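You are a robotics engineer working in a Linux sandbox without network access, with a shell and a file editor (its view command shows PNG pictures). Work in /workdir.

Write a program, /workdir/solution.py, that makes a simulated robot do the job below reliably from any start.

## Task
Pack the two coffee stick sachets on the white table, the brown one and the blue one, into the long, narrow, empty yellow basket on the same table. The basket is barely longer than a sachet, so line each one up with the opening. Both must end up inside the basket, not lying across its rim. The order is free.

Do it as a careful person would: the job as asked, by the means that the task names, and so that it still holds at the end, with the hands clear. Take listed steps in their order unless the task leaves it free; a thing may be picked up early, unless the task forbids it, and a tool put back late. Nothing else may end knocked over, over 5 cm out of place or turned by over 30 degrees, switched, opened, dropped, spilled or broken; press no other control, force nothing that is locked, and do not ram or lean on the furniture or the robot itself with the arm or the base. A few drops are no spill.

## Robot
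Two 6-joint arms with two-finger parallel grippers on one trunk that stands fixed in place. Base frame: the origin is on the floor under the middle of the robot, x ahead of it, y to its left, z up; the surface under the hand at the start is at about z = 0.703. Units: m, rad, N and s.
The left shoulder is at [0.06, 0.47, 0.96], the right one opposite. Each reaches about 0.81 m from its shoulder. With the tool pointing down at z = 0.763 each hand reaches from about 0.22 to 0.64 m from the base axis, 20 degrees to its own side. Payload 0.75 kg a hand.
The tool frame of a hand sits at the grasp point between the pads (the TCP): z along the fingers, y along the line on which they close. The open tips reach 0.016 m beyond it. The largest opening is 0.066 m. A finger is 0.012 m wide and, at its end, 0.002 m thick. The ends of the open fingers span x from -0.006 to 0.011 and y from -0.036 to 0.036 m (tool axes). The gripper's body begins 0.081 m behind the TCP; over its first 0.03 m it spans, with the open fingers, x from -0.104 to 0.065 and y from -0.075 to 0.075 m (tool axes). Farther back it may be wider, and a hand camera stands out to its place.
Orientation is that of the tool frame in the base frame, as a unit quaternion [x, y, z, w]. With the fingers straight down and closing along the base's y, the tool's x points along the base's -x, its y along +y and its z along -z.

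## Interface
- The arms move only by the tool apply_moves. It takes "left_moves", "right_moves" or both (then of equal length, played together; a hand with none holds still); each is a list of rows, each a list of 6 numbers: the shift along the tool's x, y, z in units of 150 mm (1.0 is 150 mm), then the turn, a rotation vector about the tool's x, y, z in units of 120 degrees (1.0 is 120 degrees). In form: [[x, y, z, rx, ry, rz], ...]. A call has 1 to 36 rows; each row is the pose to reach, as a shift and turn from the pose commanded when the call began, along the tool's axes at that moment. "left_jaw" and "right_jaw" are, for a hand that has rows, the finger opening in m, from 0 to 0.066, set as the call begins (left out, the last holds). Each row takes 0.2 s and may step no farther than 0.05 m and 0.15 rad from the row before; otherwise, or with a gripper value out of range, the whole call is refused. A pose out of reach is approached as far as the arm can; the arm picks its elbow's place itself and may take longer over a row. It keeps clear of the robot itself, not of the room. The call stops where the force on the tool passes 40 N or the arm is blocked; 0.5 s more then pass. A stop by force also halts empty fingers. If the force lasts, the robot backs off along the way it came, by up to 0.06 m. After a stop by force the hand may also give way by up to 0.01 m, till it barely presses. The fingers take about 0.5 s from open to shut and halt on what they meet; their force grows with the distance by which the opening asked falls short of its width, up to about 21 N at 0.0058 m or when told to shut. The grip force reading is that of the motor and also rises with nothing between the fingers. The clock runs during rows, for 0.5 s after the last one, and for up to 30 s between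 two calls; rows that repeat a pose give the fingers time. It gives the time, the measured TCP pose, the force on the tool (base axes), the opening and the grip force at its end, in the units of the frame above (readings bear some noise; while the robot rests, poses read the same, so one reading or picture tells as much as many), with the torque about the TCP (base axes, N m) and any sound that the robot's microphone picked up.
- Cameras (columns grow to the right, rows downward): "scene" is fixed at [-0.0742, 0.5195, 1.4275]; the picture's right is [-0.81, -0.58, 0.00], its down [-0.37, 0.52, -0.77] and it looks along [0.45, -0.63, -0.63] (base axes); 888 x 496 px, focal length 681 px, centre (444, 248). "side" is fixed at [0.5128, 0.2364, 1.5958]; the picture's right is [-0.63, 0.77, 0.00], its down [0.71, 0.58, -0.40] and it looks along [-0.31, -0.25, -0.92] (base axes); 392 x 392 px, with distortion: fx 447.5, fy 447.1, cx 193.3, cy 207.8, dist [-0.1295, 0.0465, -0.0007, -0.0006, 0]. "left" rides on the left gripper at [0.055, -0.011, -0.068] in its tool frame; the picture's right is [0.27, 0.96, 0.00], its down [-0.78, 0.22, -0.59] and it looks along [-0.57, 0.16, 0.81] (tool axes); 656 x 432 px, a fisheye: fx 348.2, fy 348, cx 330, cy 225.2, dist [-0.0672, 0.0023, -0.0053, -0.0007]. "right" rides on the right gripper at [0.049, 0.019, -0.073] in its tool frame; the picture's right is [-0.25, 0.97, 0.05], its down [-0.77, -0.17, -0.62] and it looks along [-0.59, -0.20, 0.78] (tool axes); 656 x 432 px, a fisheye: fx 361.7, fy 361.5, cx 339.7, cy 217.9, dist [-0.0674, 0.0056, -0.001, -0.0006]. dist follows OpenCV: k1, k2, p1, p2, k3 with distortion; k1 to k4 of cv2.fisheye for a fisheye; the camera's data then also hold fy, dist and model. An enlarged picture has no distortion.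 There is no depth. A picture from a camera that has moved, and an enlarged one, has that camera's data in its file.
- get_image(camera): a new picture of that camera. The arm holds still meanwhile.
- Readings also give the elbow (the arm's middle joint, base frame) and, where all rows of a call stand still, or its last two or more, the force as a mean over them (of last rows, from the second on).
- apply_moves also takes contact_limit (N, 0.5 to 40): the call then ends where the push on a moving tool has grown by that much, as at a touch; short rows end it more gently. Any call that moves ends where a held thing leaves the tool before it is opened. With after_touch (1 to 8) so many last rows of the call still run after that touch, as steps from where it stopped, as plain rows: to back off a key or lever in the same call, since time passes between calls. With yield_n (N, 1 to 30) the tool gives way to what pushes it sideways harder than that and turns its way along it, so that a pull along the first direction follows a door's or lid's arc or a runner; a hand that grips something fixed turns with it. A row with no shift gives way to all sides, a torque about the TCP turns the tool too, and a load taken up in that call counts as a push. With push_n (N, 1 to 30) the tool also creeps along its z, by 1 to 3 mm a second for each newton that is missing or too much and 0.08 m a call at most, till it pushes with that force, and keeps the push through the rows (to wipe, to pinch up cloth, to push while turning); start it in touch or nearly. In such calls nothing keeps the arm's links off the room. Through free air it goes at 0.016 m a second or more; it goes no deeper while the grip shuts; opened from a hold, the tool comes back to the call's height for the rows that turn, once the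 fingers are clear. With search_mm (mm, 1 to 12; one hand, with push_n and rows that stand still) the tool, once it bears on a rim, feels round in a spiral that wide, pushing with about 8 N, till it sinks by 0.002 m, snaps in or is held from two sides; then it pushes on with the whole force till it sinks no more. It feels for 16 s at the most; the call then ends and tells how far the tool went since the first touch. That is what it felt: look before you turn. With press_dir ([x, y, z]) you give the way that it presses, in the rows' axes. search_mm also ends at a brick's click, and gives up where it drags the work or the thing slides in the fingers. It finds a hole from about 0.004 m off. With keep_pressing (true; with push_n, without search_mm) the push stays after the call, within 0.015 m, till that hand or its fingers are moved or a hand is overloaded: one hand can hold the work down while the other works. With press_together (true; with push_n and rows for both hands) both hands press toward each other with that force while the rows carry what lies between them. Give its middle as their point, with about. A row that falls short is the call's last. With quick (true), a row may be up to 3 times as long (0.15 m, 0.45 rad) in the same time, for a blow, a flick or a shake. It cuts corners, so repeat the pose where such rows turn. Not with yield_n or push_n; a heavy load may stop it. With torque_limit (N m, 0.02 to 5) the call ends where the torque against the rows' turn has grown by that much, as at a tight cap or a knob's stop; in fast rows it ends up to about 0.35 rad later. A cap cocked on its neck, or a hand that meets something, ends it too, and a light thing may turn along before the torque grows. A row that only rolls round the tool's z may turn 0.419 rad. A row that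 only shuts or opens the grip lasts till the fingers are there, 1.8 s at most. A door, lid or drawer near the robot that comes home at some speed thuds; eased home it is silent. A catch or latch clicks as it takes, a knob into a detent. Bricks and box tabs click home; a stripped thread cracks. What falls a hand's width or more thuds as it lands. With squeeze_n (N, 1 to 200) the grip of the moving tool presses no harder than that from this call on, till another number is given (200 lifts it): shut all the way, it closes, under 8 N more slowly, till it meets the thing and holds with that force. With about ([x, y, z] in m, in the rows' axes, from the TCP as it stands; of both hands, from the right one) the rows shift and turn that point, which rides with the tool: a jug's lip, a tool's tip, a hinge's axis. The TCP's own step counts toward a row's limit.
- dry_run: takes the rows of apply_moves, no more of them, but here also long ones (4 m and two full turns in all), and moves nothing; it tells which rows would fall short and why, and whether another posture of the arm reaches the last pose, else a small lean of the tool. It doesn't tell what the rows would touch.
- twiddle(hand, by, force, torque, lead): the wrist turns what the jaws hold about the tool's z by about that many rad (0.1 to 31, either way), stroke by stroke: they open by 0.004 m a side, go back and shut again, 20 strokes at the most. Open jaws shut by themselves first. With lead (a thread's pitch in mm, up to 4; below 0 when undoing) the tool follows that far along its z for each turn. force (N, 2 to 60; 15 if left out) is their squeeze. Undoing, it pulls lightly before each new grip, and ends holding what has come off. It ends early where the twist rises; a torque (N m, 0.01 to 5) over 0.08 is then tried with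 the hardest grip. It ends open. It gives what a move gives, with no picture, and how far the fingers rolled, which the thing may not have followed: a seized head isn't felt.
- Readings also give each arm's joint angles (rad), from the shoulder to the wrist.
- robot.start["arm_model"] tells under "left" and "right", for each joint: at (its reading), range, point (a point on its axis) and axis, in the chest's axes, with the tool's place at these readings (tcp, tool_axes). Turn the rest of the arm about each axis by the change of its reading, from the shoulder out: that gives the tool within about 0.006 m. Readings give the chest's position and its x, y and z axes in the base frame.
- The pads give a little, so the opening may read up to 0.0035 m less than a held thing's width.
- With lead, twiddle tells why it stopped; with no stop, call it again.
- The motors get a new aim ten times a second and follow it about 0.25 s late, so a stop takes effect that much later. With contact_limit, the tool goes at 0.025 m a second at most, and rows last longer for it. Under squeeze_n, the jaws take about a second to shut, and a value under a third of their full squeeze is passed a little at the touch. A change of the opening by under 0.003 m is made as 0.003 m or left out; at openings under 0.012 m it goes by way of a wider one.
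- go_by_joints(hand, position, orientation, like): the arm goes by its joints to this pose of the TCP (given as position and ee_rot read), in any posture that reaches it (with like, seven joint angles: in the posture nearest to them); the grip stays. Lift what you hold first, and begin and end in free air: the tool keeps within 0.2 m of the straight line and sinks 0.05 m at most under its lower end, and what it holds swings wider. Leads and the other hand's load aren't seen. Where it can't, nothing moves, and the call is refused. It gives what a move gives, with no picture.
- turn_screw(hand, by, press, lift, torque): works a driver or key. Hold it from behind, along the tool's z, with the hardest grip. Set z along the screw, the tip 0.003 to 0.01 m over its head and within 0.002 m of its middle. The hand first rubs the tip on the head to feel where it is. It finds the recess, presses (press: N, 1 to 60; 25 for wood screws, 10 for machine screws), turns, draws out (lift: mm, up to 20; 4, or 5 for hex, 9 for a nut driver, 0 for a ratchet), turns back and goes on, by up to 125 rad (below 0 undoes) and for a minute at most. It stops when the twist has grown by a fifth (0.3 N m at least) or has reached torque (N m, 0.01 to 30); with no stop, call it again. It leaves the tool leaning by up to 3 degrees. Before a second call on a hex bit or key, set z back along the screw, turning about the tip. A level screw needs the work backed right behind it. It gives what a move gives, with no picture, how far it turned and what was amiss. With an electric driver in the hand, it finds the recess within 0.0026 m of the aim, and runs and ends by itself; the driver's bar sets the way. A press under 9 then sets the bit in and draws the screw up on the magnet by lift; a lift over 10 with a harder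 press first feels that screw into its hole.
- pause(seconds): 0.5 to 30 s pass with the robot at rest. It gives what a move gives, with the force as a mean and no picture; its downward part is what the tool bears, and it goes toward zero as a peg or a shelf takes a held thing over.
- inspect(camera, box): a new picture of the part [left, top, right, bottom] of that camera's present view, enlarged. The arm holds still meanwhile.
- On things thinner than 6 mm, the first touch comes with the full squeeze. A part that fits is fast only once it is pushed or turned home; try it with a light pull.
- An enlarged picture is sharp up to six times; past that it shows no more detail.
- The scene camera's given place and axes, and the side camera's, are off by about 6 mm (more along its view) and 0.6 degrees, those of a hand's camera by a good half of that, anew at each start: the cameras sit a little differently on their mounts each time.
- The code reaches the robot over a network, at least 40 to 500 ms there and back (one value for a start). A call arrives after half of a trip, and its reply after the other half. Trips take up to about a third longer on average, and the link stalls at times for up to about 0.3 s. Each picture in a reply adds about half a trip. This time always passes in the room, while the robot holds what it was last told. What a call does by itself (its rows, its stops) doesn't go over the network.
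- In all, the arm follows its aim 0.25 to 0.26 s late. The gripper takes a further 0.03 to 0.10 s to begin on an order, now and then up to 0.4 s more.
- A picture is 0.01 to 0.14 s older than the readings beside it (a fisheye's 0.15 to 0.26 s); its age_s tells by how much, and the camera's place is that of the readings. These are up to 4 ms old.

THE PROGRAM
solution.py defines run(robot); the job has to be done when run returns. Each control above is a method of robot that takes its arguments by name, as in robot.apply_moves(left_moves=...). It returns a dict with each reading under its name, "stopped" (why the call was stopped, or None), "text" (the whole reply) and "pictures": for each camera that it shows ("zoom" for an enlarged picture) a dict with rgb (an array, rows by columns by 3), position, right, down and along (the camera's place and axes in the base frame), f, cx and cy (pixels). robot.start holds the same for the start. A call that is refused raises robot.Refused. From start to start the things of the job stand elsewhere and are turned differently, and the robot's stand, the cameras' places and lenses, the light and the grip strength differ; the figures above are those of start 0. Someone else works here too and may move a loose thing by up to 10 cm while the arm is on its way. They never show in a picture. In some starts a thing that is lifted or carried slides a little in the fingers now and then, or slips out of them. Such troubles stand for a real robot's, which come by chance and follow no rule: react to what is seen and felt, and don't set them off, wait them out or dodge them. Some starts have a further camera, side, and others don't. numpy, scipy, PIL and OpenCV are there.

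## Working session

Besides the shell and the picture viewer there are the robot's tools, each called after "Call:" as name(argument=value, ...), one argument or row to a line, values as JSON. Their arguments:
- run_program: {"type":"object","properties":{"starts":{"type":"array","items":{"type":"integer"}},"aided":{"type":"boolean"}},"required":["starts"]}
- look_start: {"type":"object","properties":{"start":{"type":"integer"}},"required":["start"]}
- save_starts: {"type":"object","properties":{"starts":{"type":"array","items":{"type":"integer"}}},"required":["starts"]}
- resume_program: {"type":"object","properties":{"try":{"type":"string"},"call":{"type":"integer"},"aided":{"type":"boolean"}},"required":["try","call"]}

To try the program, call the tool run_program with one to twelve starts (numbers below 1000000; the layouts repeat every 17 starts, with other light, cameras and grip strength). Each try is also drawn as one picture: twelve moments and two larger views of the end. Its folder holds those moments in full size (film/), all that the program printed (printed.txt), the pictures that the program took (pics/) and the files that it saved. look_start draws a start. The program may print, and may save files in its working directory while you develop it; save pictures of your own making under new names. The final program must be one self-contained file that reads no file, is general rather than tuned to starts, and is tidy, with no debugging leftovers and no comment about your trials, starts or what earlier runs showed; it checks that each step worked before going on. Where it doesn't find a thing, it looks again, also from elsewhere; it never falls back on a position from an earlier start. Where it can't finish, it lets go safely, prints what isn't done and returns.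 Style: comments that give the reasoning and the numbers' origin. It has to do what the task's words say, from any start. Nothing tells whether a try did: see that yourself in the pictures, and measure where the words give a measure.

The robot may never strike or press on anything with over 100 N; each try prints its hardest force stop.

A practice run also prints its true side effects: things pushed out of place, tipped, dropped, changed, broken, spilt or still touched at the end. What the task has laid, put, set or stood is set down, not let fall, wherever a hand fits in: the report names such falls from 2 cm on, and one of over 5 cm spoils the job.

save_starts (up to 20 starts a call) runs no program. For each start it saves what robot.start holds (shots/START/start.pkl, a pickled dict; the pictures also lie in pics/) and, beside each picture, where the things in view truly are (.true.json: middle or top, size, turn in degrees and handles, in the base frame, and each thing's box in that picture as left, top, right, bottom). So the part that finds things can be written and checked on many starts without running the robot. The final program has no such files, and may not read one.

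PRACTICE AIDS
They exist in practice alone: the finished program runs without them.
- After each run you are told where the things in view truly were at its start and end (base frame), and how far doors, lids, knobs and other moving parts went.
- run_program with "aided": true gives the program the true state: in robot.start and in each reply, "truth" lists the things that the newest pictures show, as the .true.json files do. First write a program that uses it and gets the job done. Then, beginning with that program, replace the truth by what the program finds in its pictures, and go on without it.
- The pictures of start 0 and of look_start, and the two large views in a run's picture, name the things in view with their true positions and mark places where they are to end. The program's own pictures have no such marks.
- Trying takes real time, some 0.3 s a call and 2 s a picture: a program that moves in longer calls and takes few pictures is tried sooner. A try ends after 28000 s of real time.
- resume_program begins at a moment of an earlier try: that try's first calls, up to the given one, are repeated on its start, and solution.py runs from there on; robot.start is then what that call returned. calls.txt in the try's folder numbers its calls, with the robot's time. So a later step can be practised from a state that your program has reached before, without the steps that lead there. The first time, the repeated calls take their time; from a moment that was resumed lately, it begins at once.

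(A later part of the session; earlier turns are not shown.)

View /workdir/pics/m_end.png

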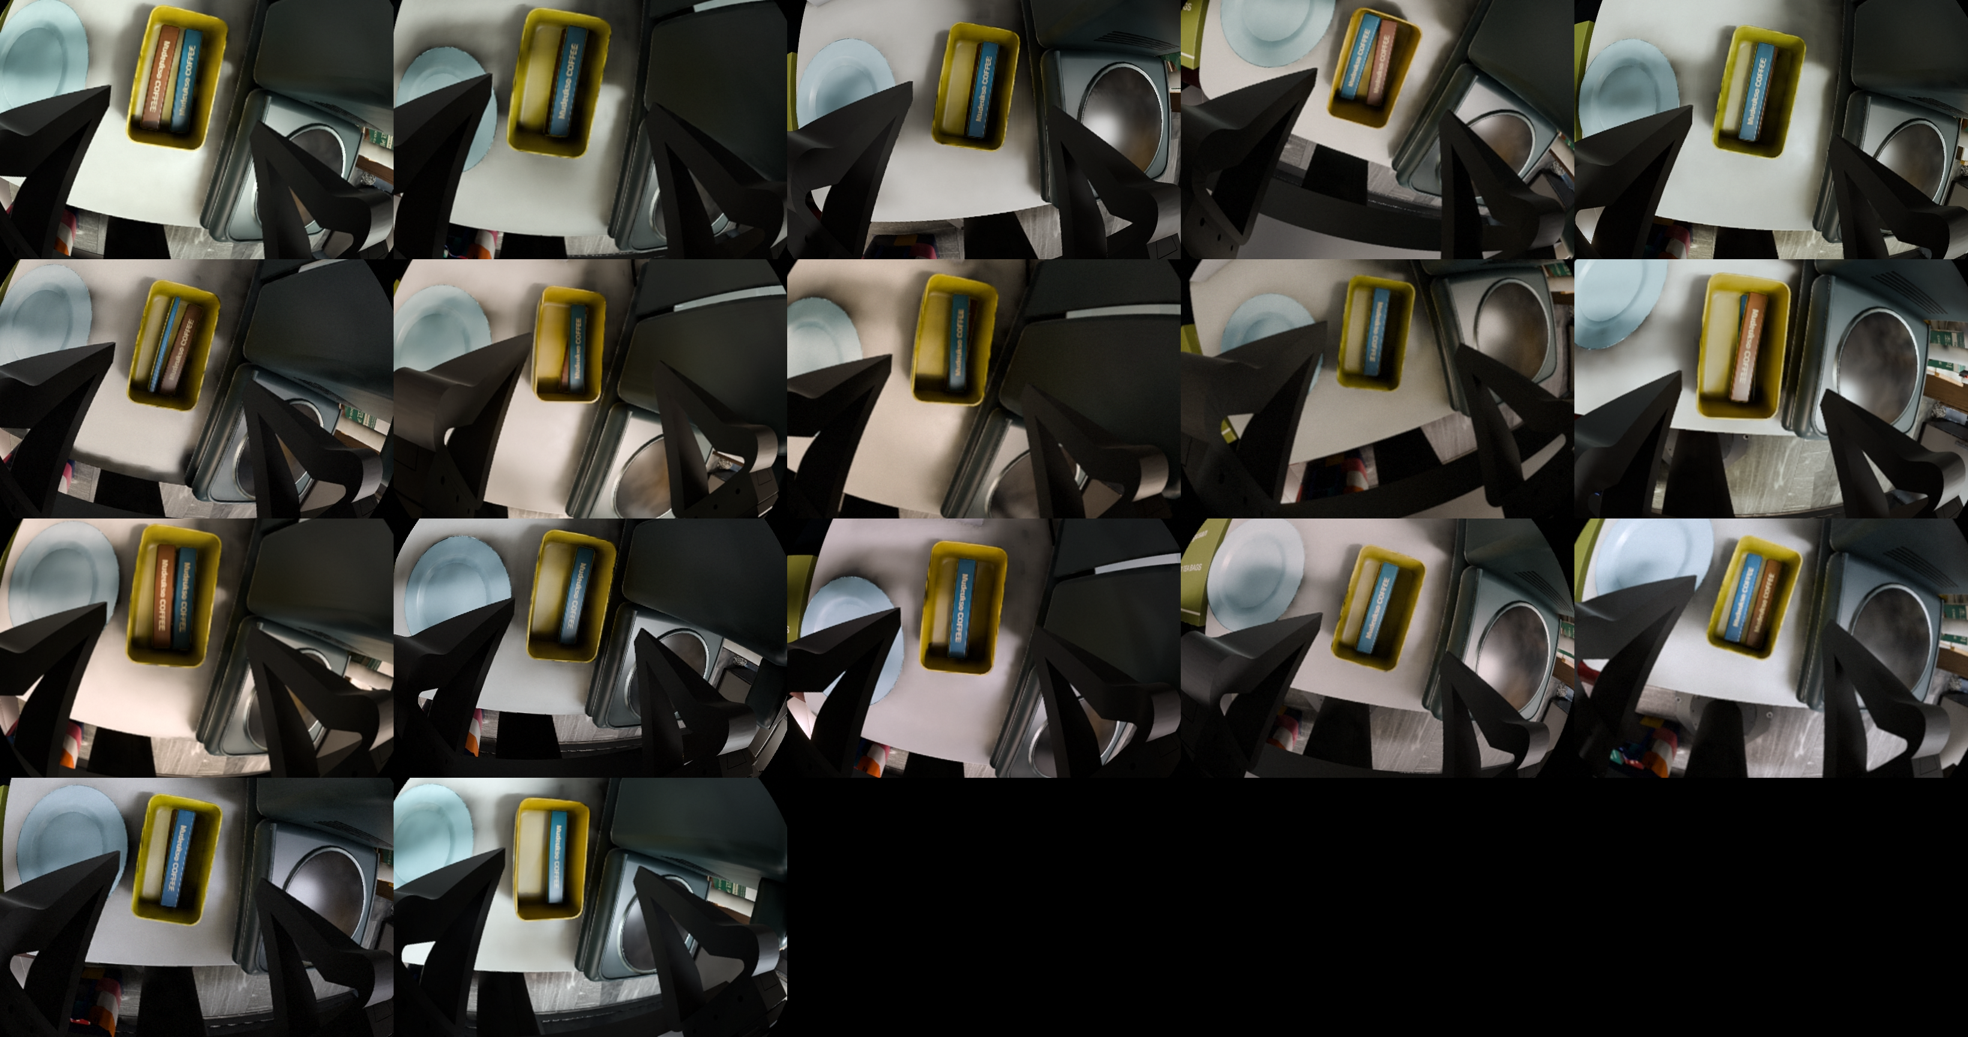

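Call:
run_program(
  starts=[71003,82115,93227,104339,215441,326553,437665,548777,659889,760991,871013,982125],
  aided=false,
)

```text
start 71003: the program ran to its end; ended at 194 s after 148 calls; force stops 0; side effects: none; picture: runs/030_start71003/film.png
truly, at the start (base frame, m): coffee stick middle [0.41, 0.177, 0.717], turned 100.0 degrees; yellow basket middle [0.388, -0.008, 0.723], turned 160.0 degrees; coffee stick middle [0.41, 0.178, 0.71], turned -83.0 degrees; green noodle cooker cook key middle [0.405, -0.133, 0.954], slid to -0.0 (shut 0.0, open 0.003); green noodle cooker water key middle [0.4, -0.188, 0.954], slid to -0.0 (shut 0.0, open 0.003); green noodle cooker stop key middle [0.395, -0.243, 0.954], slid to -0.0 (shut 0.0, open 0.003); green noodle cooker middle [0.42, -0.19, 0.822], turned -95.0 degrees; green noodle cooker tank middle [0.566, -0.203, 0.842], turned -95.0 degrees; bowl lid carton middle [0.679, 0.101, 1.088], turned 175.0 degrees; blue plate middle [0.411, 0.17, 0.704], turned -173.0 degrees; bag with spare napkins middle [0.639, 0.098, 1.294]; paper cup carton middle [0.712, -0.223, 0.944], turned -95.0 degrees; napkin box middle [0.689, 0.1, 0.84], turned 175.0 degrees; kettle switch middle [0.402, -0.474, 0.968], turned to 0.0 degrees (shut 0.0, open 14.0); electric kettle middle [0.479, -0.46, 1.021], turned -170.0 degrees; kettle base middle [0.504, -0.456, 0.942], turned -170.0 degrees
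truly, at the end (base frame, m): coffee stick middle [0.38, -0.023, 0.702], turned 68.0 degrees; yellow basket middle [0.385, -0.006, 0.723], turned 159.0 degrees; coffee stick middle [0.387, -0.003, 0.706], turned -112.0 degrees; green noodle cooker stop key middle [0.395, -0.243, 0.954], slid to -0.0 (shut 0.0, open 0.003); green noodle cooker water key middle [0.4, -0.188, 0.954], slid to -0.0 (shut 0.0, open 0.003); green noodle cooker cook key middle [0.405, -0.133, 0.954], slid to -0.0 (shut 0.0, open 0.003); blue plate middle [0.412, 0.17, 0.704], turned -173.0 degrees; kettle switch middle [0.402, -0.474, 0.968], turned to 0.0 degrees (shut 0.0, open 14.0); kettle lid middle [0.501, -0.457, 1.1], turned to -0.0 degrees (shut 0.0, open 82.0); electric kettle middle [0.479, -0.46, 1.021], turned -170.0 degrees; green noodle cooker middle [0.42, -0.19, 0.822], turned -95.0 degrees; bowl lid carton middle [0.679, 0.101, 1.088], turned 175.0 degrees; black tea box middle [0.382, -0.568, 0.944], turned 158.0 degrees; kettle base middle [0.504, -0.456, 0.942], turned -170.0 degrees; napkin box middle [0.689, 0.1, 0.84], turned 175.0 degrees; green noodle cooker tank middle [0.566, -0.203, 0.842], turned -95.0 degrees
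truly, parts that move: green noodle cooker cook key slides from 0 (shut) to 3 (open) mm: -0 at the start, -0 to -0 on the way, -0 at the end; green noodle cooker water key slides from 0 (shut) to 3 (open) mm: -0 at the start, -0 to -0 on the way, -0 at the end; green noodle cooker stop key slides from 0 (shut) to 3 (open) mm: -0 at the start, -0 to -0 on the way, -0 at the end; kettle switch turns from 0 (shut) to 14 (open) degrees: 0 at the start, 0 to 0 on the way, 0 at the end; kettle lid turns from 0 (shut) to 82 (open) degrees: -0 at the start, -0 to -0 on the way, -0 at the end
Setback: both sachets came up together.
Both sachets lie in the basket.

start 82115: the program ran to its end; ended at 156 s after 107 calls; force stops 0; side effects: none; picture: runs/030_start82115/film.png
truly, at the start (base frame, m): coffee stick middle [0.382, 0.171, 0.722], turned -109.0 degrees; yellow basket middle [0.365, -0.003, 0.731], turned 177.0 degrees; coffee stick middle [0.385, 0.191, 0.717], turned -113.0 degrees; green noodle cooker cook key middle [0.436, -0.132, 0.963], slid to -0.0 (shut 0.0, open 0.003); green noodle cooker water key middle [0.437, -0.187, 0.963], slid to -0.0 (shut 0.0, open 0.003); green noodle cooker stop key middle [0.439, -0.242, 0.963], slid to -0.0 (shut 0.0, open 0.003); blackout curtain middle [0.387, 0.663, 1.229], its own corners [[0.826, 0.672, 0.052], [-0.019, 0.652, 0.047], [-0.057, 0.651, 2.413], [0.79, 0.674, 2.419]], 1% lying open; bowl lid carton middle [0.681, 0.132, 1.113], turned -178.0 degrees; green noodle cooker middle [0.457, -0.187, 0.831], turned -88.0 degrees; blue plate middle [0.383, 0.183, 0.713], turned 162.0 degrees; napkin box middle [0.692, 0.132, 0.858], turned -178.0 degrees; green noodle cooker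 tank middle [0.603, -0.183, 0.85], turned -88.0 degrees; bag with spare napkins middle [0.642, 0.123, 1.317]
truly, at the end (base frame, m): coffee stick middle [0.366, -0.007, 0.71], turned -91.0 degrees; yellow basket middle [0.366, -0.003, 0.731], turned 177.0 degrees; coffee stick middle [0.366, 0.002, 0.718], turned -94.0 degrees; green noodle cooker stop key middle [0.439, -0.242, 0.963], slid to -0.0 (shut 0.0, open 0.003); green noodle cooker water key middle [0.437, -0.187, 0.963], slid to -0.0 (shut 0.0, open 0.003); blue plate middle [0.382, 0.183, 0.713], turned 162.0 degrees; green noodle cooker cook key middle [0.436, -0.132, 0.963], slid to -0.0 (shut 0.0, open 0.003); kettle switch middle [0.472, -0.471, 0.977], turned to 0.0 degrees (shut 0.0, open 14.0); bowl lid carton middle [0.681, 0.132, 1.113], turned -178.0 degrees; green noodle cooker middle [0.457, -0.187, 0.831], turned -88.0 degrees; napkin box middle [0.692, 0.132, 0.858], turned -178.0 degrees; electric kettle middle [0.547, -0.448, 1.03], turned -163.0 degrees; kettle lid middle [0.569, -0.443, 1.108], turned to -0.0 degrees (shut 0.0, open 82.0); black tea box middle [0.469, -0.572, 0.953], turned -163.0 degrees; kettle base middle [0.572, -0.441, 0.95], turned -163.0 degrees
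truly, parts that move: green noodle cooker cook key slides from 0 (shut) to 3 (open) mm: -0 at the start, -0 to -0 on the way, -0 at the end; green noodle cooker water key slides from 0 (shut) to 3 (open) mm: -0 at the start, -0 to -0 on the way, -0 at the end; green noodle cooker stop key slides from 0 (shut) to 3 (open) mm: -0 at the start, -0 to -0 on the way, -0 at the end; kettle switch turns from 0 (shut) to 14 (open) degrees: 0 at the start, 0 to 0 on the way, 0 at the end; kettle lid turns from 0 (shut) to 82 (open) degrees: -0 at the start, -0 to -0 on the way, -0 at the end
Both sachets lie in the basket.

start 93227: the program ran to its end; ended at 140 s after 117 calls; force stops 0; side effects: none; picture: runs/030_start93227/film.png
truly, at the start (base frame, m): coffee stick middle [0.366, 0.181, 0.728], turned 87.0 degrees; yellow basket middle [0.471, 0.022, 0.734], turned 20.0 degrees; coffee stick middle [0.375, 0.167, 0.722], turned -18.0 degrees; green noodle cooker cook key middle [0.428, -0.103, 0.965], slid to -0.0 (shut 0.0, open 0.003); green noodle cooker water key middle [0.434, -0.157, 0.965], slid to -0.0 (shut 0.0, open 0.003); green noodle cooker stop key middle [0.439, -0.212, 0.965], slid to -0.0 (shut 0.0, open 0.003); green noodle cooker middle [0.454, -0.155, 0.834], turned -84.0 degrees; green noodle cooker tank middle [0.599, -0.141, 0.853], turned -84.0 degrees; bowl lid carton middle [0.653, 0.179, 1.089], turned -174.0 degrees; blackout curtain middle [0.32, 0.687, 1.232], its own corners [[0.758, 0.728, 0.054], [-0.084, 0.646, 0.05], [-0.122, 0.642, 2.415], [0.721, 0.728, 2.422]], 1% lying open; blue plate middle [0.366, 0.175, 0.715], turned 178.0 degrees; napkin box middle [0.663, 0.18, 0.849], turned -174.0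 degrees; bag with spare napkins middle [0.615, 0.169, 1.289]; paper cup carton middle [0.746, -0.133, 0.941], turned -84.0 degrees; kettle switch middle [0.489, -0.438, 0.979], turned to 0.0 degrees (shut 0.0, open 14.0); electric kettle middle [0.562, -0.41, 1.032], turned -159.0 degrees
truly, at the end (base frame, m): coffee stick middle [0.477, 0.008, 0.713], turned 111.0 degrees; yellow basket middle [0.471, 0.024, 0.734], turned 20.0 degrees; coffee stick middle [0.477, 0.012, 0.721], turned -68.0 degrees; green noodle cooker stop key middle [0.439, -0.212, 0.965], slid to -0.0 (shut 0.0, open 0.003); blue plate middle [0.367, 0.175, 0.715], turned 178.0 degrees; green noodle cooker water key middle [0.434, -0.157, 0.965], slid to -0.0 (shut 0.0, open 0.003); green noodle cooker cook key middle [0.428, -0.103, 0.965], slid to -0.0 (shut 0.0, open 0.003); bowl lid carton middle [0.653, 0.179, 1.089], turned -174.0 degrees; kettle switch middle [0.489, -0.438, 0.979], turned to 0.0 degrees (shut 0.0, open 14.0); napkin box middle [0.663, 0.18, 0.849], turned -174.0 degrees; black tea box middle [0.463, -0.524, 0.956], turned -174.0 degrees; green noodle cooker middle [0.454, -0.155, 0.834], turned -84.0 degrees; electric kettle middle [0.562, -0.41, 1.032], turned -159.0 degrees; kettle lid middle [0.583, -0.402, 1.111], turned to -0.0 degrees (shut 0.0, open 82.0); bag with spare napkins middle [0.615, 0.169, 1.289]; kettle base middle [0.586, -0.401, 0.953], turned -159.0 degrees
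truly, parts that move: green noodle cooker cook key slides from 0 (shut) to 3 (open) mm: -0 at the start, -0 to -0 on the way, -0 at the end; green noodle cooker water key slides from 0 (shut) to 3 (open) mm: -0 at the start, -0 to -0 on the way, -0 at the end; green noodle cooker stop key slides from 0 (shut) to 3 (open) mm: -0 at the start, -0 to -0 on the way, -0 at the end; kettle switch turns from 0 (shut) to 14 (open) degrees: 0 at the start, 0 to 0 on the way, 0 at the end; kettle lid turns from 0 (shut) to 82 (open) degrees: -0 at the start, -0 to -0 on the way, -0 at the end
Both sachets lie in the basket.

start 104339: the program ran to its end; ended at 124 s after 109 calls; force stops 0; side effects: none; picture: runs/030_start104339/film.png
truly, at the start (base frame, m): coffee stick middle [0.386, 0.129, 0.727], turned -88.0 degrees; yellow basket middle [0.424, -0.044, 0.738], turned 173.0 degrees; coffee stick middle [0.387, 0.075, 0.727], turned -88.0 degrees; green noodle cooker cook key middle [0.386, -0.185, 0.967], slid to -0.0 (shut 0.0, open 0.003); green noodle cooker water key middle [0.383, -0.24, 0.967], slid to -0.0 (shut 0.0, open 0.003); green noodle cooker stop key middle [0.38, -0.295, 0.967], slid to -0.0 (shut 0.0, open 0.003); bowl lid carton middle [0.653, 0.058, 1.081], turned 177.0 degrees; green noodle cooker middle [0.403, -0.242, 0.835], turned -93.0 degrees; blackout curtain middle [0.402, 0.611, 1.233], its own corners [[0.841, 0.584, 0.056], [-0.003, 0.633, 0.051], [-0.041, 0.635, 2.416], [0.805, 0.589, 2.423]], 1% lying open; napkin box middle [0.662, 0.057, 0.849], turned 177.0 degrees; blue plate middle [0.386, 0.102, 0.716], turned -178.0 degrees; bag with spare napkins middle [0.613, 0.054, 1.276]; green noodle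 cooker tank middle [0.549, -0.25, 0.854], turned -93.0 degrees
truly, at the end (base frame, m): coffee stick middle [0.423, -0.049, 0.715], turned -94.0 degrees; yellow basket middle [0.424, -0.044, 0.738], turned 173.0 degrees; coffee stick middle [0.423, -0.054, 0.723], turned -96.0 degrees; green noodle cooker water key middle [0.383, -0.24, 0.967], slid to -0.0 (shut 0.0, open 0.003); green noodle cooker stop key middle [0.38, -0.295, 0.967], slid to -0.0 (shut 0.0, open 0.003); green noodle cooker cook key middle [0.386, -0.185, 0.967], slid to -0.0 (shut 0.0, open 0.003); blue plate middle [0.386, 0.102, 0.716], turned -177.0 degrees; green noodle cooker middle [0.403, -0.242, 0.835], turned -93.0 degrees; kettle switch middle [0.394, -0.526, 0.981], turned to 0.0 degrees (shut 0.0, open 14.0); bowl lid carton middle [0.653, 0.058, 1.081], turned 177.0 degrees; kettle lid middle [0.493, -0.506, 1.112], turned to -0.0 degrees (shut 0.0, open 82.0); electric kettle middle [0.471, -0.51, 1.034], turned -168.0 degrees; napkin box middle [0.662, 0.057, 0.849], turned 177.0 degrees; kettle base middle [0.496, -0.505, 0.954], turned -168.0 degrees; green noodle cooker tank middle [0.549, -0.25, 0.854], turned -93.0 degrees; black tea box middle [0.363, -0.624, 0.956], turned -168.0 degrees
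truly, parts that move: green noodle cooker cook key slides from 0 (shut) to 3 (open) mm: -0 at the start, -0 to -0 on the way, -0 at the end; green noodle cooker water key slides from 0 (shut) to 3 (open) mm: -0 at the start, -0 to -0 on the way, -0 at the end; green noodle cooker stop key slides from 0 (shut) to 3 (open) mm: -0 at the start, -0 to -0 on the way, -0 at the end; kettle switch turns from 0 (shut) to 14 (open) degrees: 0 at the start, 0 to 0 on the way, 0 at the end; kettle lid turns from 0 (shut) to 82 (open) degrees: -0 at the start, -0 to -0 on the way, -0 at the end
Both sachets lie in the basket.

start 215441: the program ran to its end; ended at 156 s after 118 calls; force stops 0; side effects: none; picture: runs/030_start215441/film.png
truly, at the start (base frame, m): coffee stick middle [0.383, 0.123, 0.721], turned -80.0 degrees; yellow basket middle [0.366, -0.005, 0.731], turned -25.0 degrees; coffee stick middle [0.386, 0.151, 0.717], turned 148.0 degrees; green noodle cooker cook key middle [0.406, -0.132, 0.963], slid to -0.0 (shut 0.0, open 0.003); green noodle cooker water key middle [0.407, -0.187, 0.963], slid to -0.0 (shut 0.0, open 0.003); green noodle cooker stop key middle [0.408, -0.242, 0.963], slid to -0.0 (shut 0.0, open 0.003); green noodle cooker middle [0.427, -0.187, 0.831], turned -89.0 degrees; green noodle cooker tank middle [0.573, -0.184, 0.85], turned -89.0 degrees; blue plate middle [0.388, 0.141, 0.712], turned -161.0 degrees; bowl lid carton middle [0.654, 0.13, 1.075], turned -179.0 degrees; bag with spare napkins middle [0.615, 0.123, 1.273]; napkin box middle [0.664, 0.13, 0.843], turned -179.0 degrees; paper cup carton middle [0.721, -0.189, 0.944], turned -89.0 degrees; kettle switch middle [0.439, -0.471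, 0.977], turned to 0.0 degrees (shut 0.0, open 14.0); electric kettle middle [0.515, -0.449, 1.03], turned -164.0 degrees; kettle base middle [0.539, -0.442, 0.95], turned -164.0 degrees
truly, at the end (base frame, m): coffee stick middle [0.363, -0.008, 0.71], turned -113.0 degrees; yellow basket middle [0.366, 0.0, 0.731], turned -26.0 degrees; coffee stick middle [0.364, -0.005, 0.718], turned 64.0 degrees; green noodle cooker stop key middle [0.408, -0.242, 0.963], slid to -0.0 (shut 0.0, open 0.003); green noodle cooker water key middle [0.407, -0.187, 0.963], slid to -0.0 (shut 0.0, open 0.003); green noodle cooker cook key middle [0.406, -0.132, 0.963], slid to -0.0 (shut 0.0, open 0.003); blue plate middle [0.388, 0.141, 0.712], turned -162.0 degrees; kettle switch middle [0.439, -0.471, 0.977], turned to 0.0 degrees (shut 0.0, open 14.0); bowl lid carton middle [0.654, 0.13, 1.075], turned -179.0 degrees; green noodle cooker middle [0.427, -0.187, 0.831], turned -89.0 degrees; napkin box middle [0.664, 0.13, 0.843], turned -179.0 degrees; electric kettle middle [0.515, -0.449, 1.03], turned -164.0 degrees; kettle lid middle [0.536, -0.444, 1.108], turned to -0.0 degrees (shut 0.0, open 82.0); black tea box middle [0.406, -0.555, 0.953], turned -179.0 degrees; kettle base middle [0.539, -0.442, 0.95], turned -164.0 degrees; bag with spare napkins middle [0.615, 0.123, 1.273]
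truly, parts that move: green noodle cooker cook key slides from 0 (shut) to 3 (open) mm: -0 at the start, -0 to -0 on the way, -0 at the end; green noodle cooker water key slides from 0 (shut) to 3 (open) mm: -0 at the start, -0 to -0 on the way, -0 at the end; green noodle cooker stop key slides from 0 (shut) to 3 (open) mm: -0 at the start, -0 to -0 on the way, -0 at the end; kettle switch turns from 0 (shut) to 14 (open) degrees: 0 at the start, 0 to 0 on the way, 0 at the end; kettle lid turns from 0 (shut) to 82 (open) degrees: -0 at the start, -0 to -0 on the way, -0 at the end
Both sachets lie in the basket.

start 326553: the program ran to its end; ended at 179 s after 114 calls; force stops 0; side effects: none; picture: runs/030_start326553/film.png
truly, at the start (base frame, m): coffee stick middle [0.383, 0.123, 0.721], turned -80.0 degrees; yellow basket middle [0.366, -0.005, 0.731], turned -25.0 degrees; coffee stick middle [0.386, 0.151, 0.717], turned 148.0 degrees; green noodle cooker cook key middle [0.406, -0.132, 0.963], slid to -0.0 (shut 0.0, open 0.003); green noodle cooker water key middle [0.407, -0.187, 0.963], slid to -0.0 (shut 0.0, open 0.003); green noodle cooker stop key middle [0.408, -0.242, 0.963], slid to -0.0 (shut 0.0, open 0.003); green noodle cooker middle [0.427, -0.187, 0.831], turned -89.0 degrees; green noodle cooker tank middle [0.573, -0.184, 0.85], turned -89.0 degrees; bowl lid carton middle [0.654, 0.13, 1.075], turned -179.0 degrees; blue plate middle [0.388, 0.141, 0.712], turned -161.0 degrees; bag with spare napkins middle [0.615, 0.123, 1.273]; napkin box middle [0.664, 0.13, 0.843], turned -179.0 degrees; paper cup carton middle [0.721, -0.189, 0.944], turned -89.0 degrees; kettle switch middle [0.439, -0.471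, 0.977], turned to 0.0 degrees (shut 0.0, open 14.0); electric kettle middle [0.515, -0.449, 1.03], turned -164.0 degrees; kettle base middle [0.539, -0.442, 0.95], turned -164.0 degrees
truly, at the end (base frame, m): coffee stick middle [0.366, -0.006, 0.71], turned -115.0 degrees; yellow basket middle [0.366, -0.005, 0.731], turned -25.0 degrees; coffee stick middle [0.365, -0.008, 0.718], turned 65.0 degrees; green noodle cooker stop key middle [0.408, -0.242, 0.963], slid to -0.0 (shut 0.0, open 0.003); green noodle cooker water key middle [0.407, -0.187, 0.963], slid to -0.0 (shut 0.0, open 0.003); green noodle cooker cook key middle [0.406, -0.132, 0.963], slid to -0.0 (shut 0.0, open 0.003); blue plate middle [0.388, 0.141, 0.712], turned -161.0 degrees; bowl lid carton middle [0.654, 0.13, 1.075], turned -179.0 degrees; napkin box middle [0.664, 0.13, 0.843], turned -179.0 degrees; green noodle cooker middle [0.427, -0.187, 0.831], turned -89.0 degrees; electric kettle middle [0.515, -0.449, 1.03], turned -164.0 degrees; kettle lid middle [0.536, -0.444, 1.108], turned to -0.0 degrees (shut 0.0, open 82.0); black tea box middle [0.406, -0.555, 0.953], turned -179.0 degrees; bag with spare napkins middle [0.615, 0.123, 1.273]; kettle base middle [0.539, -0.442, 0.95], turned -164.0 degrees
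truly, parts that move: green noodle cooker cook key slides from 0 (shut) to 3 (open) mm: -0 at the start, -0 to -0 on the way, -0 at the end; green noodle cooker water key slides from 0 (shut) to 3 (open) mm: -0 at the start, -0 to -0 on the way, -0 at the end; green noodle cooker stop key slides from 0 (shut) to 3 (open) mm: -0 at the start, -0 to -0 on the way, -0 at the end; kettle switch turns from 0 (shut) to 14 (open) degrees: 0 at the start, 0 to 0 on the way, 0 at the end; kettle lid turns from 0 (shut) to 82 (open) degrees: -0 at the start, -0 to -0 on the way, -0 at the end
Both sachets lie in the basket.

start 437665: the program ran to its end; ended at 171 s after 113 calls; force stops 0; side effects: none; picture: runs/030_start437665/film.png
truly, at the start (base frame, m): coffee stick middle [0.383, 0.123, 0.721], turned -80.0 degrees; yellow basket middle [0.366, -0.005, 0.731], turned -25.0 degrees; coffee stick middle [0.386, 0.151, 0.717], turned 148.0 degrees; green noodle cooker cook key middle [0.406, -0.132, 0.963], slid to -0.0 (shut 0.0, open 0.003); green noodle cooker water key middle [0.407, -0.187, 0.963], slid to -0.0 (shut 0.0, open 0.003); green noodle cooker stop key middle [0.408, -0.242, 0.963], slid to -0.0 (shut 0.0, open 0.003); blue plate middle [0.388, 0.141, 0.712], turned -161.0 degrees; bowl lid carton middle [0.654, 0.13, 1.075], turned -179.0 degrees; green noodle cooker middle [0.427, -0.187, 0.831], turned -89.0 degrees; napkin box middle [0.664, 0.13, 0.843], turned -179.0 degrees; bag with spare napkins middle [0.615, 0.123, 1.273]; green noodle cooker tank middle [0.573, -0.184, 0.85], turned -89.0 degrees
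truly, at the end (base frame, m): coffee stick middle [0.365, -0.009, 0.71], turned -115.0 degrees; yellow basket middle [0.366, -0.005, 0.731], turned -25.0 degrees; coffee stick middle [0.365, -0.009, 0.718], turned 65.0 degrees; green noodle cooker stop key middle [0.408, -0.242, 0.963], slid to -0.0 (shut 0.0, open 0.003); green noodle cooker water key middle [0.407, -0.187, 0.963], slid to -0.0 (shut 0.0, open 0.003); green noodle cooker cook key middle [0.406, -0.132, 0.963], slid to -0.0 (shut 0.0, open 0.003); blue plate middle [0.388, 0.141, 0.712], turned -162.0 degrees; bowl lid carton middle [0.654, 0.13, 1.075], turned -179.0 degrees; kettle switch middle [0.439, -0.471, 0.977], turned to 0.0 degrees (shut 0.0, open 14.0); green noodle cooker middle [0.427, -0.187, 0.831], turned -89.0 degrees; napkin box middle [0.664, 0.13, 0.843], turned -179.0 degrees; electric kettle middle [0.515, -0.449, 1.03], turned -164.0 degrees; kettle lid middle [0.536, -0.444, 1.108], turned to -0.0 degrees (shut 0.0, open 82.0); black tea box middle [0.406, -0.555, 0.953], turned -179.0 degrees; bag with spare napkins middle [0.615, 0.123, 1.273]; kettle base middle [0.539, -0.442, 0.95], turned -164.0 degrees
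truly, parts that move: green noodle cooker cook key slides from 0 (shut) to 3 (open) mm: -0 at the start, -0 to -0 on the way, -0 at the end; green noodle cooker water key slides from 0 (shut) to 3 (open) mm: -0 at the start, -0 to -0 on the way, -0 at the end; green noodle cooker stop key slides from 0 (shut) to 3 (open) mm: -0 at the start, -0 to -0 on the way, -0 at the end; kettle switch turns from 0 (shut) to 14 (open) degrees: 0 at the start, 0 to 0 on the way, 0 at the end; kettle lid turns from 0 (shut) to 82 (open) degrees: -0 at the start, -0 to -0 on the way, -0 at the end
Both sachets lie in the basket.

start 548777: the program ran to its end; ended at 139 s after 116 calls; force stops 0; side effects: none; picture: runs/030_start548777/film.png
truly, at the start (base frame, m): coffee stick middle [0.383, 0.123, 0.721], turned -80.0 degrees; yellow basket middle [0.366, -0.005, 0.731], turned -25.0 degrees; coffee stick middle [0.386, 0.151, 0.717], turned 148.0 degrees; green noodle cooker cook key middle [0.406, -0.132, 0.963], slid to -0.0 (shut 0.0, open 0.003); green noodle cooker water key middle [0.407, -0.187, 0.963], slid to -0.0 (shut 0.0, open 0.003); green noodle cooker stop key middle [0.408, -0.242, 0.963], slid to -0.0 (shut 0.0, open 0.003); bowl lid carton middle [0.654, 0.13, 1.075], turned -179.0 degrees; green noodle cooker middle [0.427, -0.187, 0.831], turned -89.0 degrees; blue plate middle [0.388, 0.141, 0.712], turned -161.0 degrees; bag with spare napkins middle [0.615, 0.123, 1.273]; napkin box middle [0.664, 0.13, 0.843], turned -179.0 degrees; green noodle cooker tank middle [0.573, -0.184, 0.85], turned -89.0 degrees
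truly, at the end (base frame, m): coffee stick middle [0.364, -0.008, 0.71], turned -113.0 degrees; yellow basket middle [0.366, -0.005, 0.731], turned -25.0 degrees; coffee stick middle [0.365, -0.008, 0.718], turned 68.0 degrees; green noodle cooker stop key middle [0.408, -0.242, 0.963], slid to -0.0 (shut 0.0, open 0.003); green noodle cooker water key middle [0.407, -0.187, 0.963], slid to -0.0 (shut 0.0, open 0.003); green noodle cooker cook key middle [0.406, -0.132, 0.963], slid to -0.0 (shut 0.0, open 0.003); blue plate middle [0.387, 0.141, 0.712], turned -162.0 degrees; bowl lid carton middle [0.654, 0.13, 1.075], turned -179.0 degrees; kettle switch middle [0.439, -0.471, 0.977], turned to 0.0 degrees (shut 0.0, open 14.0); napkin box middle [0.664, 0.13, 0.843], turned -179.0 degrees; green noodle cooker middle [0.427, -0.187, 0.831], turned -89.0 degrees; electric kettle middle [0.515, -0.449, 1.03], turned -164.0 degrees; kettle lid middle [0.536, -0.444, 1.108], turned to -0.0 degrees (shut 0.0, open 82.0); black tea box middle [0.406, -0.555, 0.953], turned -179.0 degrees; bag with spare napkins middle [0.615, 0.123, 1.273]; kettle base middle [0.539, -0.442, 0.95], turned -164.0 degrees
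truly, parts that move: green noodle cooker cook key slides from 0 (shut) to 3 (open) mm: -0 at the start, -0 to -0 on the way, -0 at the end; green noodle cooker water key slides from 0 (shut) to 3 (open) mm: -0 at the start, -0 to -0 on the way, -0 at the end; green noodle cooker stop key slides from 0 (shut) to 3 (open) mm: -0 at the start, -0 to -0 on the way, -0 at the end; kettle switch turns from 0 (shut) to 14 (open) degrees: 0 at the start, 0 to 0 on the way, 0 at the end; kettle lid turns from 0 (shut) to 82 (open) degrees: -0 at the start, -0 to -0 on the way, -0 at the end
Both sachets lie in the basket.

start 659889: the program ran to its end; ended at 159 s after 114 calls; force stops 0; side effects: none; picture: runs/030_start659889/film.png
truly, at the start (base frame, m): coffee stick middle [0.383, 0.123, 0.721], turned -80.0 degrees; yellow basket middle [0.366, -0.005, 0.731], turned -25.0 degrees; coffee stick middle [0.386, 0.151, 0.717], turned 148.0 degrees; green noodle cooker cook key middle [0.406, -0.132, 0.963], slid to -0.0 (shut 0.0, open 0.003); green noodle cooker water key middle [0.407, -0.187, 0.963], slid to -0.0 (shut 0.0, open 0.003); green noodle cooker stop key middle [0.408, -0.242, 0.963], slid to -0.0 (shut 0.0, open 0.003); green noodle cooker middle [0.427, -0.187, 0.831], turned -89.0 degrees; blue plate middle [0.388, 0.141, 0.712], turned -161.0 degrees; bowl lid carton middle [0.654, 0.13, 1.075], turned -179.0 degrees; green noodle cooker tank middle [0.573, -0.184, 0.85], turned -89.0 degrees; napkin box middle [0.664, 0.13, 0.843], turned -179.0 degrees; bag with spare napkins middle [0.615, 0.123, 1.273]; paper cup carton middle [0.721, -0.189, 0.944], turned -89.0 degrees; kettle switch middle [0.439, -0.471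, 0.977], turned to 0.0 degrees (shut 0.0, open 14.0); electric kettle middle [0.515, -0.449, 1.03], turned -164.0 degrees
truly, at the end (base frame, m): coffee stick middle [0.365, -0.003, 0.71], turned -115.0 degrees; yellow basket middle [0.367, -0.002, 0.731], turned -26.0 degrees; coffee stick middle [0.366, -0.006, 0.718], turned 66.0 degrees; green noodle cooker stop key middle [0.408, -0.242, 0.963], slid to -0.0 (shut 0.0, open 0.003); green noodle cooker water key middle [0.407, -0.187, 0.963], slid to -0.0 (shut 0.0, open 0.003); green noodle cooker cook key middle [0.406, -0.132, 0.963], slid to -0.0 (shut 0.0, open 0.003); blue plate middle [0.387, 0.14, 0.712], turned -162.0 degrees; kettle switch middle [0.439, -0.471, 0.977], turned to 0.0 degrees (shut 0.0, open 14.0); bowl lid carton middle [0.654, 0.13, 1.075], turned -179.0 degrees; green noodle cooker middle [0.427, -0.187, 0.831], turned -89.0 degrees; napkin box middle [0.664, 0.13, 0.843], turned -179.0 degrees; electric kettle middle [0.515, -0.449, 1.03], turned -164.0 degrees; kettle lid middle [0.536, -0.444, 1.108], turned to -0.0 degrees (shut 0.0, open 82.0); black tea box middle [0.406, -0.555, 0.953], turned -179.0 degrees; kettle base middle [0.539, -0.442, 0.95], turned -164.0 degrees; bag with spare napkins middle [0.615, 0.123, 1.273]
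truly, parts that move: green noodle cooker cook key slides from 0 (shut) to 3 (open) mm: -0 at the start, -0 to -0 on the way, -0 at the end; green noodle cooker water key slides from 0 (shut) to 3 (open) mm: -0 at the start, -0 to -0 on the way, -0 at the end; green noodle cooker stop key slides from 0 (shut) to 3 (open) mm: -0 at the start, -0 to -0 on the way, -0 at the end; kettle switch turns from 0 (shut) to 14 (open) degrees: 0 at the start, 0 to 0 on the way, 0 at the end; kettle lid turns from 0 (shut) to 82 (open) degrees: -0 at the start, -0 to -0 on the way, -0 at the end
Both sachets lie in the basket.

start 760991: the program ran to its end; ended at 135 s after 115 calls; force stops 0; side effects: none; picture: runs/030_start760991/film.png
truly, at the start (base frame, m): coffee stick middle [0.392, 0.131, 0.713], turned 74.0 degrees; yellow basket middle [0.399, -0.049, 0.725], turned 178.0 degrees; coffee stick middle [0.382, 0.089, 0.712], turned 79.0 degrees; green noodle cooker cook key middle [0.391, -0.161, 0.953], slid to -0.0 (shut 0.0, open 0.003); green noodle cooker water key middle [0.387, -0.216, 0.953], slid to -0.0 (shut 0.0, open 0.003); green noodle cooker stop key middle [0.383, -0.271, 0.953], slid to -0.0 (shut 0.0, open 0.003); green noodle cooker middle [0.407, -0.217, 0.821], turned -94.0 degrees; green noodle cooker tank middle [0.553, -0.227, 0.84], turned -94.0 degrees; bowl lid carton middle [0.662, 0.078, 1.088], turned 176.0 degrees; blue plate middle [0.383, 0.105, 0.703], turned 164.0 degrees; napkin box middle [0.671, 0.078, 0.839], turned 176.0 degrees; paper cup carton middle [0.699, -0.245, 0.957], turned -94.0 degrees; bag with spare napkins middle [0.621, 0.074, 1.294]; kettle switch middle [0.394, -0.501,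 0.967], turned to 0.0 degrees (shut 0.0, open 14.0); electric kettle middle [0.471, -0.486, 1.02], turned -169.0 degrees; kettle base middle [0.496, -0.482, 0.94], turned -169.0 degrees
truly, at the end (base frame, m): coffee stick middle [0.399, -0.067, 0.701], turned 84.0 degrees; yellow basket middle [0.399, -0.046, 0.725], turned 177.0 degrees; coffee stick middle [0.399, -0.067, 0.71], turned 89.0 degrees; green noodle cooker stop key middle [0.383, -0.271, 0.953], slid to -0.0 (shut 0.0, open 0.003); green noodle cooker water key middle [0.387, -0.216, 0.953], slid to -0.0 (shut 0.0, open 0.003); green noodle cooker cook key middle [0.391, -0.161, 0.953], slid to -0.0 (shut 0.0, open 0.003); blue plate middle [0.383, 0.105, 0.703], turned 164.0 degrees; kettle switch middle [0.394, -0.501, 0.967], turned to 0.0 degrees (shut 0.0, open 14.0); green noodle cooker middle [0.407, -0.217, 0.821], turned -94.0 degrees; bowl lid carton middle [0.662, 0.078, 1.088], turned 176.0 degrees; kettle lid middle [0.493, -0.483, 1.098], turned to -0.0 degrees (shut 0.0, open 82.0); electric kettle middle [0.471, -0.486, 1.02], turned -169.0 degrees; napkin box middle [0.671, 0.078, 0.839], turned 176.0 degrees; kettle base middle [0.496, -0.482, 0.94], turned -169.0 degrees; black tea box middle [0.362, -0.599, 0.944], turned -172.0 degrees; green noodle cooker tank middle [0.553, -0.227, 0.84], turned -94.0 degrees
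truly, parts that move: green noodle cooker cook key slides from 0 (shut) to 3 (open) mm: -0 at the start, -0 to -0 on the way, -0 at the end; green noodle cooker water key slides from 0 (shut) to 3 (open) mm: -0 at the start, -0 to -0 on the way, -0 at the end; green noodle cooker stop key slides from 0 (shut) to 3 (open) mm: -0 at the start, -0 to -0 on the way, -0 at the end; kettle switch turns from 0 (shut) to 14 (open) degrees: 0 at the start, 0 to 0 on the way, 0 at the end; kettle lid turns from 0 (shut) to 82 (open) degrees: -0 at the start, -0 to -0 on the way, -0 at the end
Both sachets lie in the basket.

start 871013: the program ran to its end; ended at 151 s after 109 calls; force stops 0; side effects: none; picture: runs/030_start871013/film.png
truly, at the start (base frame, m): coffee stick middle [0.42, 0.222, 0.721], turned 96.0 degrees; yellow basket middle [0.375, 0.01, 0.733], turned -171.0 degrees; coffee stick middle [0.427, 0.168, 0.721], turned 96.0 degrees; green noodle cooker cook key middle [0.476, -0.097, 0.961], slid to -0.0 (shut 0.0, open 0.003); green noodle cooker water key middle [0.482, -0.152, 0.961], slid to -0.0 (shut 0.0, open 0.003); green noodle cooker stop key middle [0.488, -0.207, 0.961], slid to -0.0 (shut 0.0, open 0.003); green noodle cooker middle [0.502, -0.15, 0.829], turned -84.0 degrees; blue plate middle [0.424, 0.195, 0.711], turned -174.0 degrees; green noodle cooker tank middle [0.647, -0.134, 0.849], turned -84.0 degrees; bowl lid carton middle [0.7, 0.186, 1.073], turned -174.0 degrees; blackout curtain middle [0.363, 0.691, 1.227], its own corners [[0.8, 0.736, 0.05], [-0.041, 0.647, 0.045], [-0.079, 0.643, 2.411], [0.763, 0.735, 2.417]], 1% lying open; napkin box middle [0.709, 0.187, 0.837], turned -174.0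 degrees; electric kettle middle [0.612, -0.404, 1.028], turned -159.0 degrees
truly, at the end (base frame, m): coffee stick middle [0.377, -0.006, 0.709], turned 103.0 degrees; yellow basket middle [0.375, 0.01, 0.733], turned -171.0 degrees; coffee stick middle [0.376, -0.004, 0.718], turned 102.0 degrees; blue plate middle [0.424, 0.195, 0.711], turned -174.0 degrees; green noodle cooker stop key middle [0.488, -0.207, 0.961], slid to -0.0 (shut 0.0, open 0.003); green noodle cooker water key middle [0.482, -0.152, 0.961], slid to -0.0 (shut 0.0, open 0.003); green noodle cooker cook key middle [0.476, -0.097, 0.961], slid to -0.0 (shut 0.0, open 0.003); bowl lid carton middle [0.7, 0.186, 1.073], turned -174.0 degrees; kettle switch middle [0.539, -0.432, 0.975], turned to 0.0 degrees (shut 0.0, open 14.0); napkin box middle [0.709, 0.187, 0.837], turned -174.0 degrees; green noodle cooker middle [0.502, -0.15, 0.829], turned -84.0 degrees; black tea box middle [0.52, -0.53, 0.95], turned -160.0 degrees
truly, parts that move: green noodle cooker cook key slides from 0 (shut) to 3 (open) mm: -0 at the start, -0 to -0 on the way, -0 at the end; green noodle cooker water key slides from 0 (shut) to 3 (open) mm: -0 at the start, -0 to -0 on the way, -0 at the end; green noodle cooker stop key slides from 0 (shut) to 3 (open) mm: -0 at the start, -0 to -0 on the way, -0 at the end; kettle switch turns from 0 (shut) to 14 (open) degrees: 0 at the start, 0 to 0 on the way, 0 at the end
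Both sachets lie in the basket.

start 982125: the program ran to its end; ended at 132 s after 107 calls; force stops 0; side effects: none; picture: runs/030_start982125/film.png
truly, at the start (base frame, m): coffee stick middle [0.42, 0.222, 0.721], turned 96.0 degrees; yellow basket middle [0.375, 0.01, 0.733], turned -171.0 degrees; coffee stick middle [0.427, 0.168, 0.721], turned 96.0 degrees; green noodle cooker cook key middle [0.476, -0.097, 0.961], slid to -0.0 (shut 0.0, open 0.003); green noodle cooker water key middle [0.482, -0.152, 0.961], slid to -0.0 (shut 0.0, open 0.003); green noodle cooker stop key middle [0.488, -0.207, 0.961], slid to -0.0 (shut 0.0, open 0.003); blue plate middle [0.424, 0.195, 0.711], turned -174.0 degrees; green noodle cooker middle [0.502, -0.15, 0.829], turned -84.0 degrees; bowl lid carton middle [0.7, 0.186, 1.073], turned -174.0 degrees; blackout curtain middle [0.363, 0.691, 1.227], its own corners [[0.8, 0.736, 0.05], [-0.041, 0.647, 0.045], [-0.079, 0.643, 2.411], [0.763, 0.735, 2.417]], 1% lying open; bag with spare napkins middle [0.661, 0.175, 1.277]; napkin box middle [0.709, 0.187, 0.837], turned -174.0 degrees; green noodle cooker tank middle [0.647, -0.134, 0.849], turned -84.0 degrees
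truly, at the end (base frame, m): coffee stick middle [0.378, -0.012, 0.709], turned 97.0 degrees; yellow basket middle [0.375, 0.01, 0.733], turned -171.0 degrees; coffee stick middle [0.374, 0.02, 0.709], turned 95.0 degrees; blue plate middle [0.424, 0.195, 0.711], turned -174.0 degrees; green noodle cooker stop key middle [0.488, -0.207, 0.961], slid to -0.0 (shut 0.0, open 0.003); green noodle cooker water key middle [0.482, -0.152, 0.961], slid to -0.0 (shut 0.0, open 0.003); green noodle cooker cook key middle [0.476, -0.097, 0.961], slid to -0.0 (shut 0.0, open 0.003); bowl lid carton middle [0.7, 0.186, 1.073], turned -174.0 degrees; kettle switch middle [0.539, -0.432, 0.975], turned to 0.0 degrees (shut 0.0, open 14.0); napkin box middle [0.709, 0.187, 0.837], turned -174.0 degrees; green noodle cooker middle [0.502, -0.15, 0.829], turned -84.0 degrees; black tea box middle [0.52, -0.53, 0.95], turned -160.0 degrees
truly, parts that move: green noodle cooker cook key slides from 0 (shut) to 3 (open) mm: -0 at the start, -0 to -0 on the way, -0 at the end; green noodle cooker water key slides from 0 (shut) to 3 (open) mm: -0 at the start, -0 to -0 on the way, -0 at the end; green noodle cooker stop key slides from 0 (shut) to 3 (open) mm: -0 at the start, -0 to -0 on the way, -0 at the end; kettle switch turns from 0 (shut) to 14 (open) degrees: 0 at the start, 0 to 0 on the way, 0 at the end
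Both sachets lie in the basket.
```

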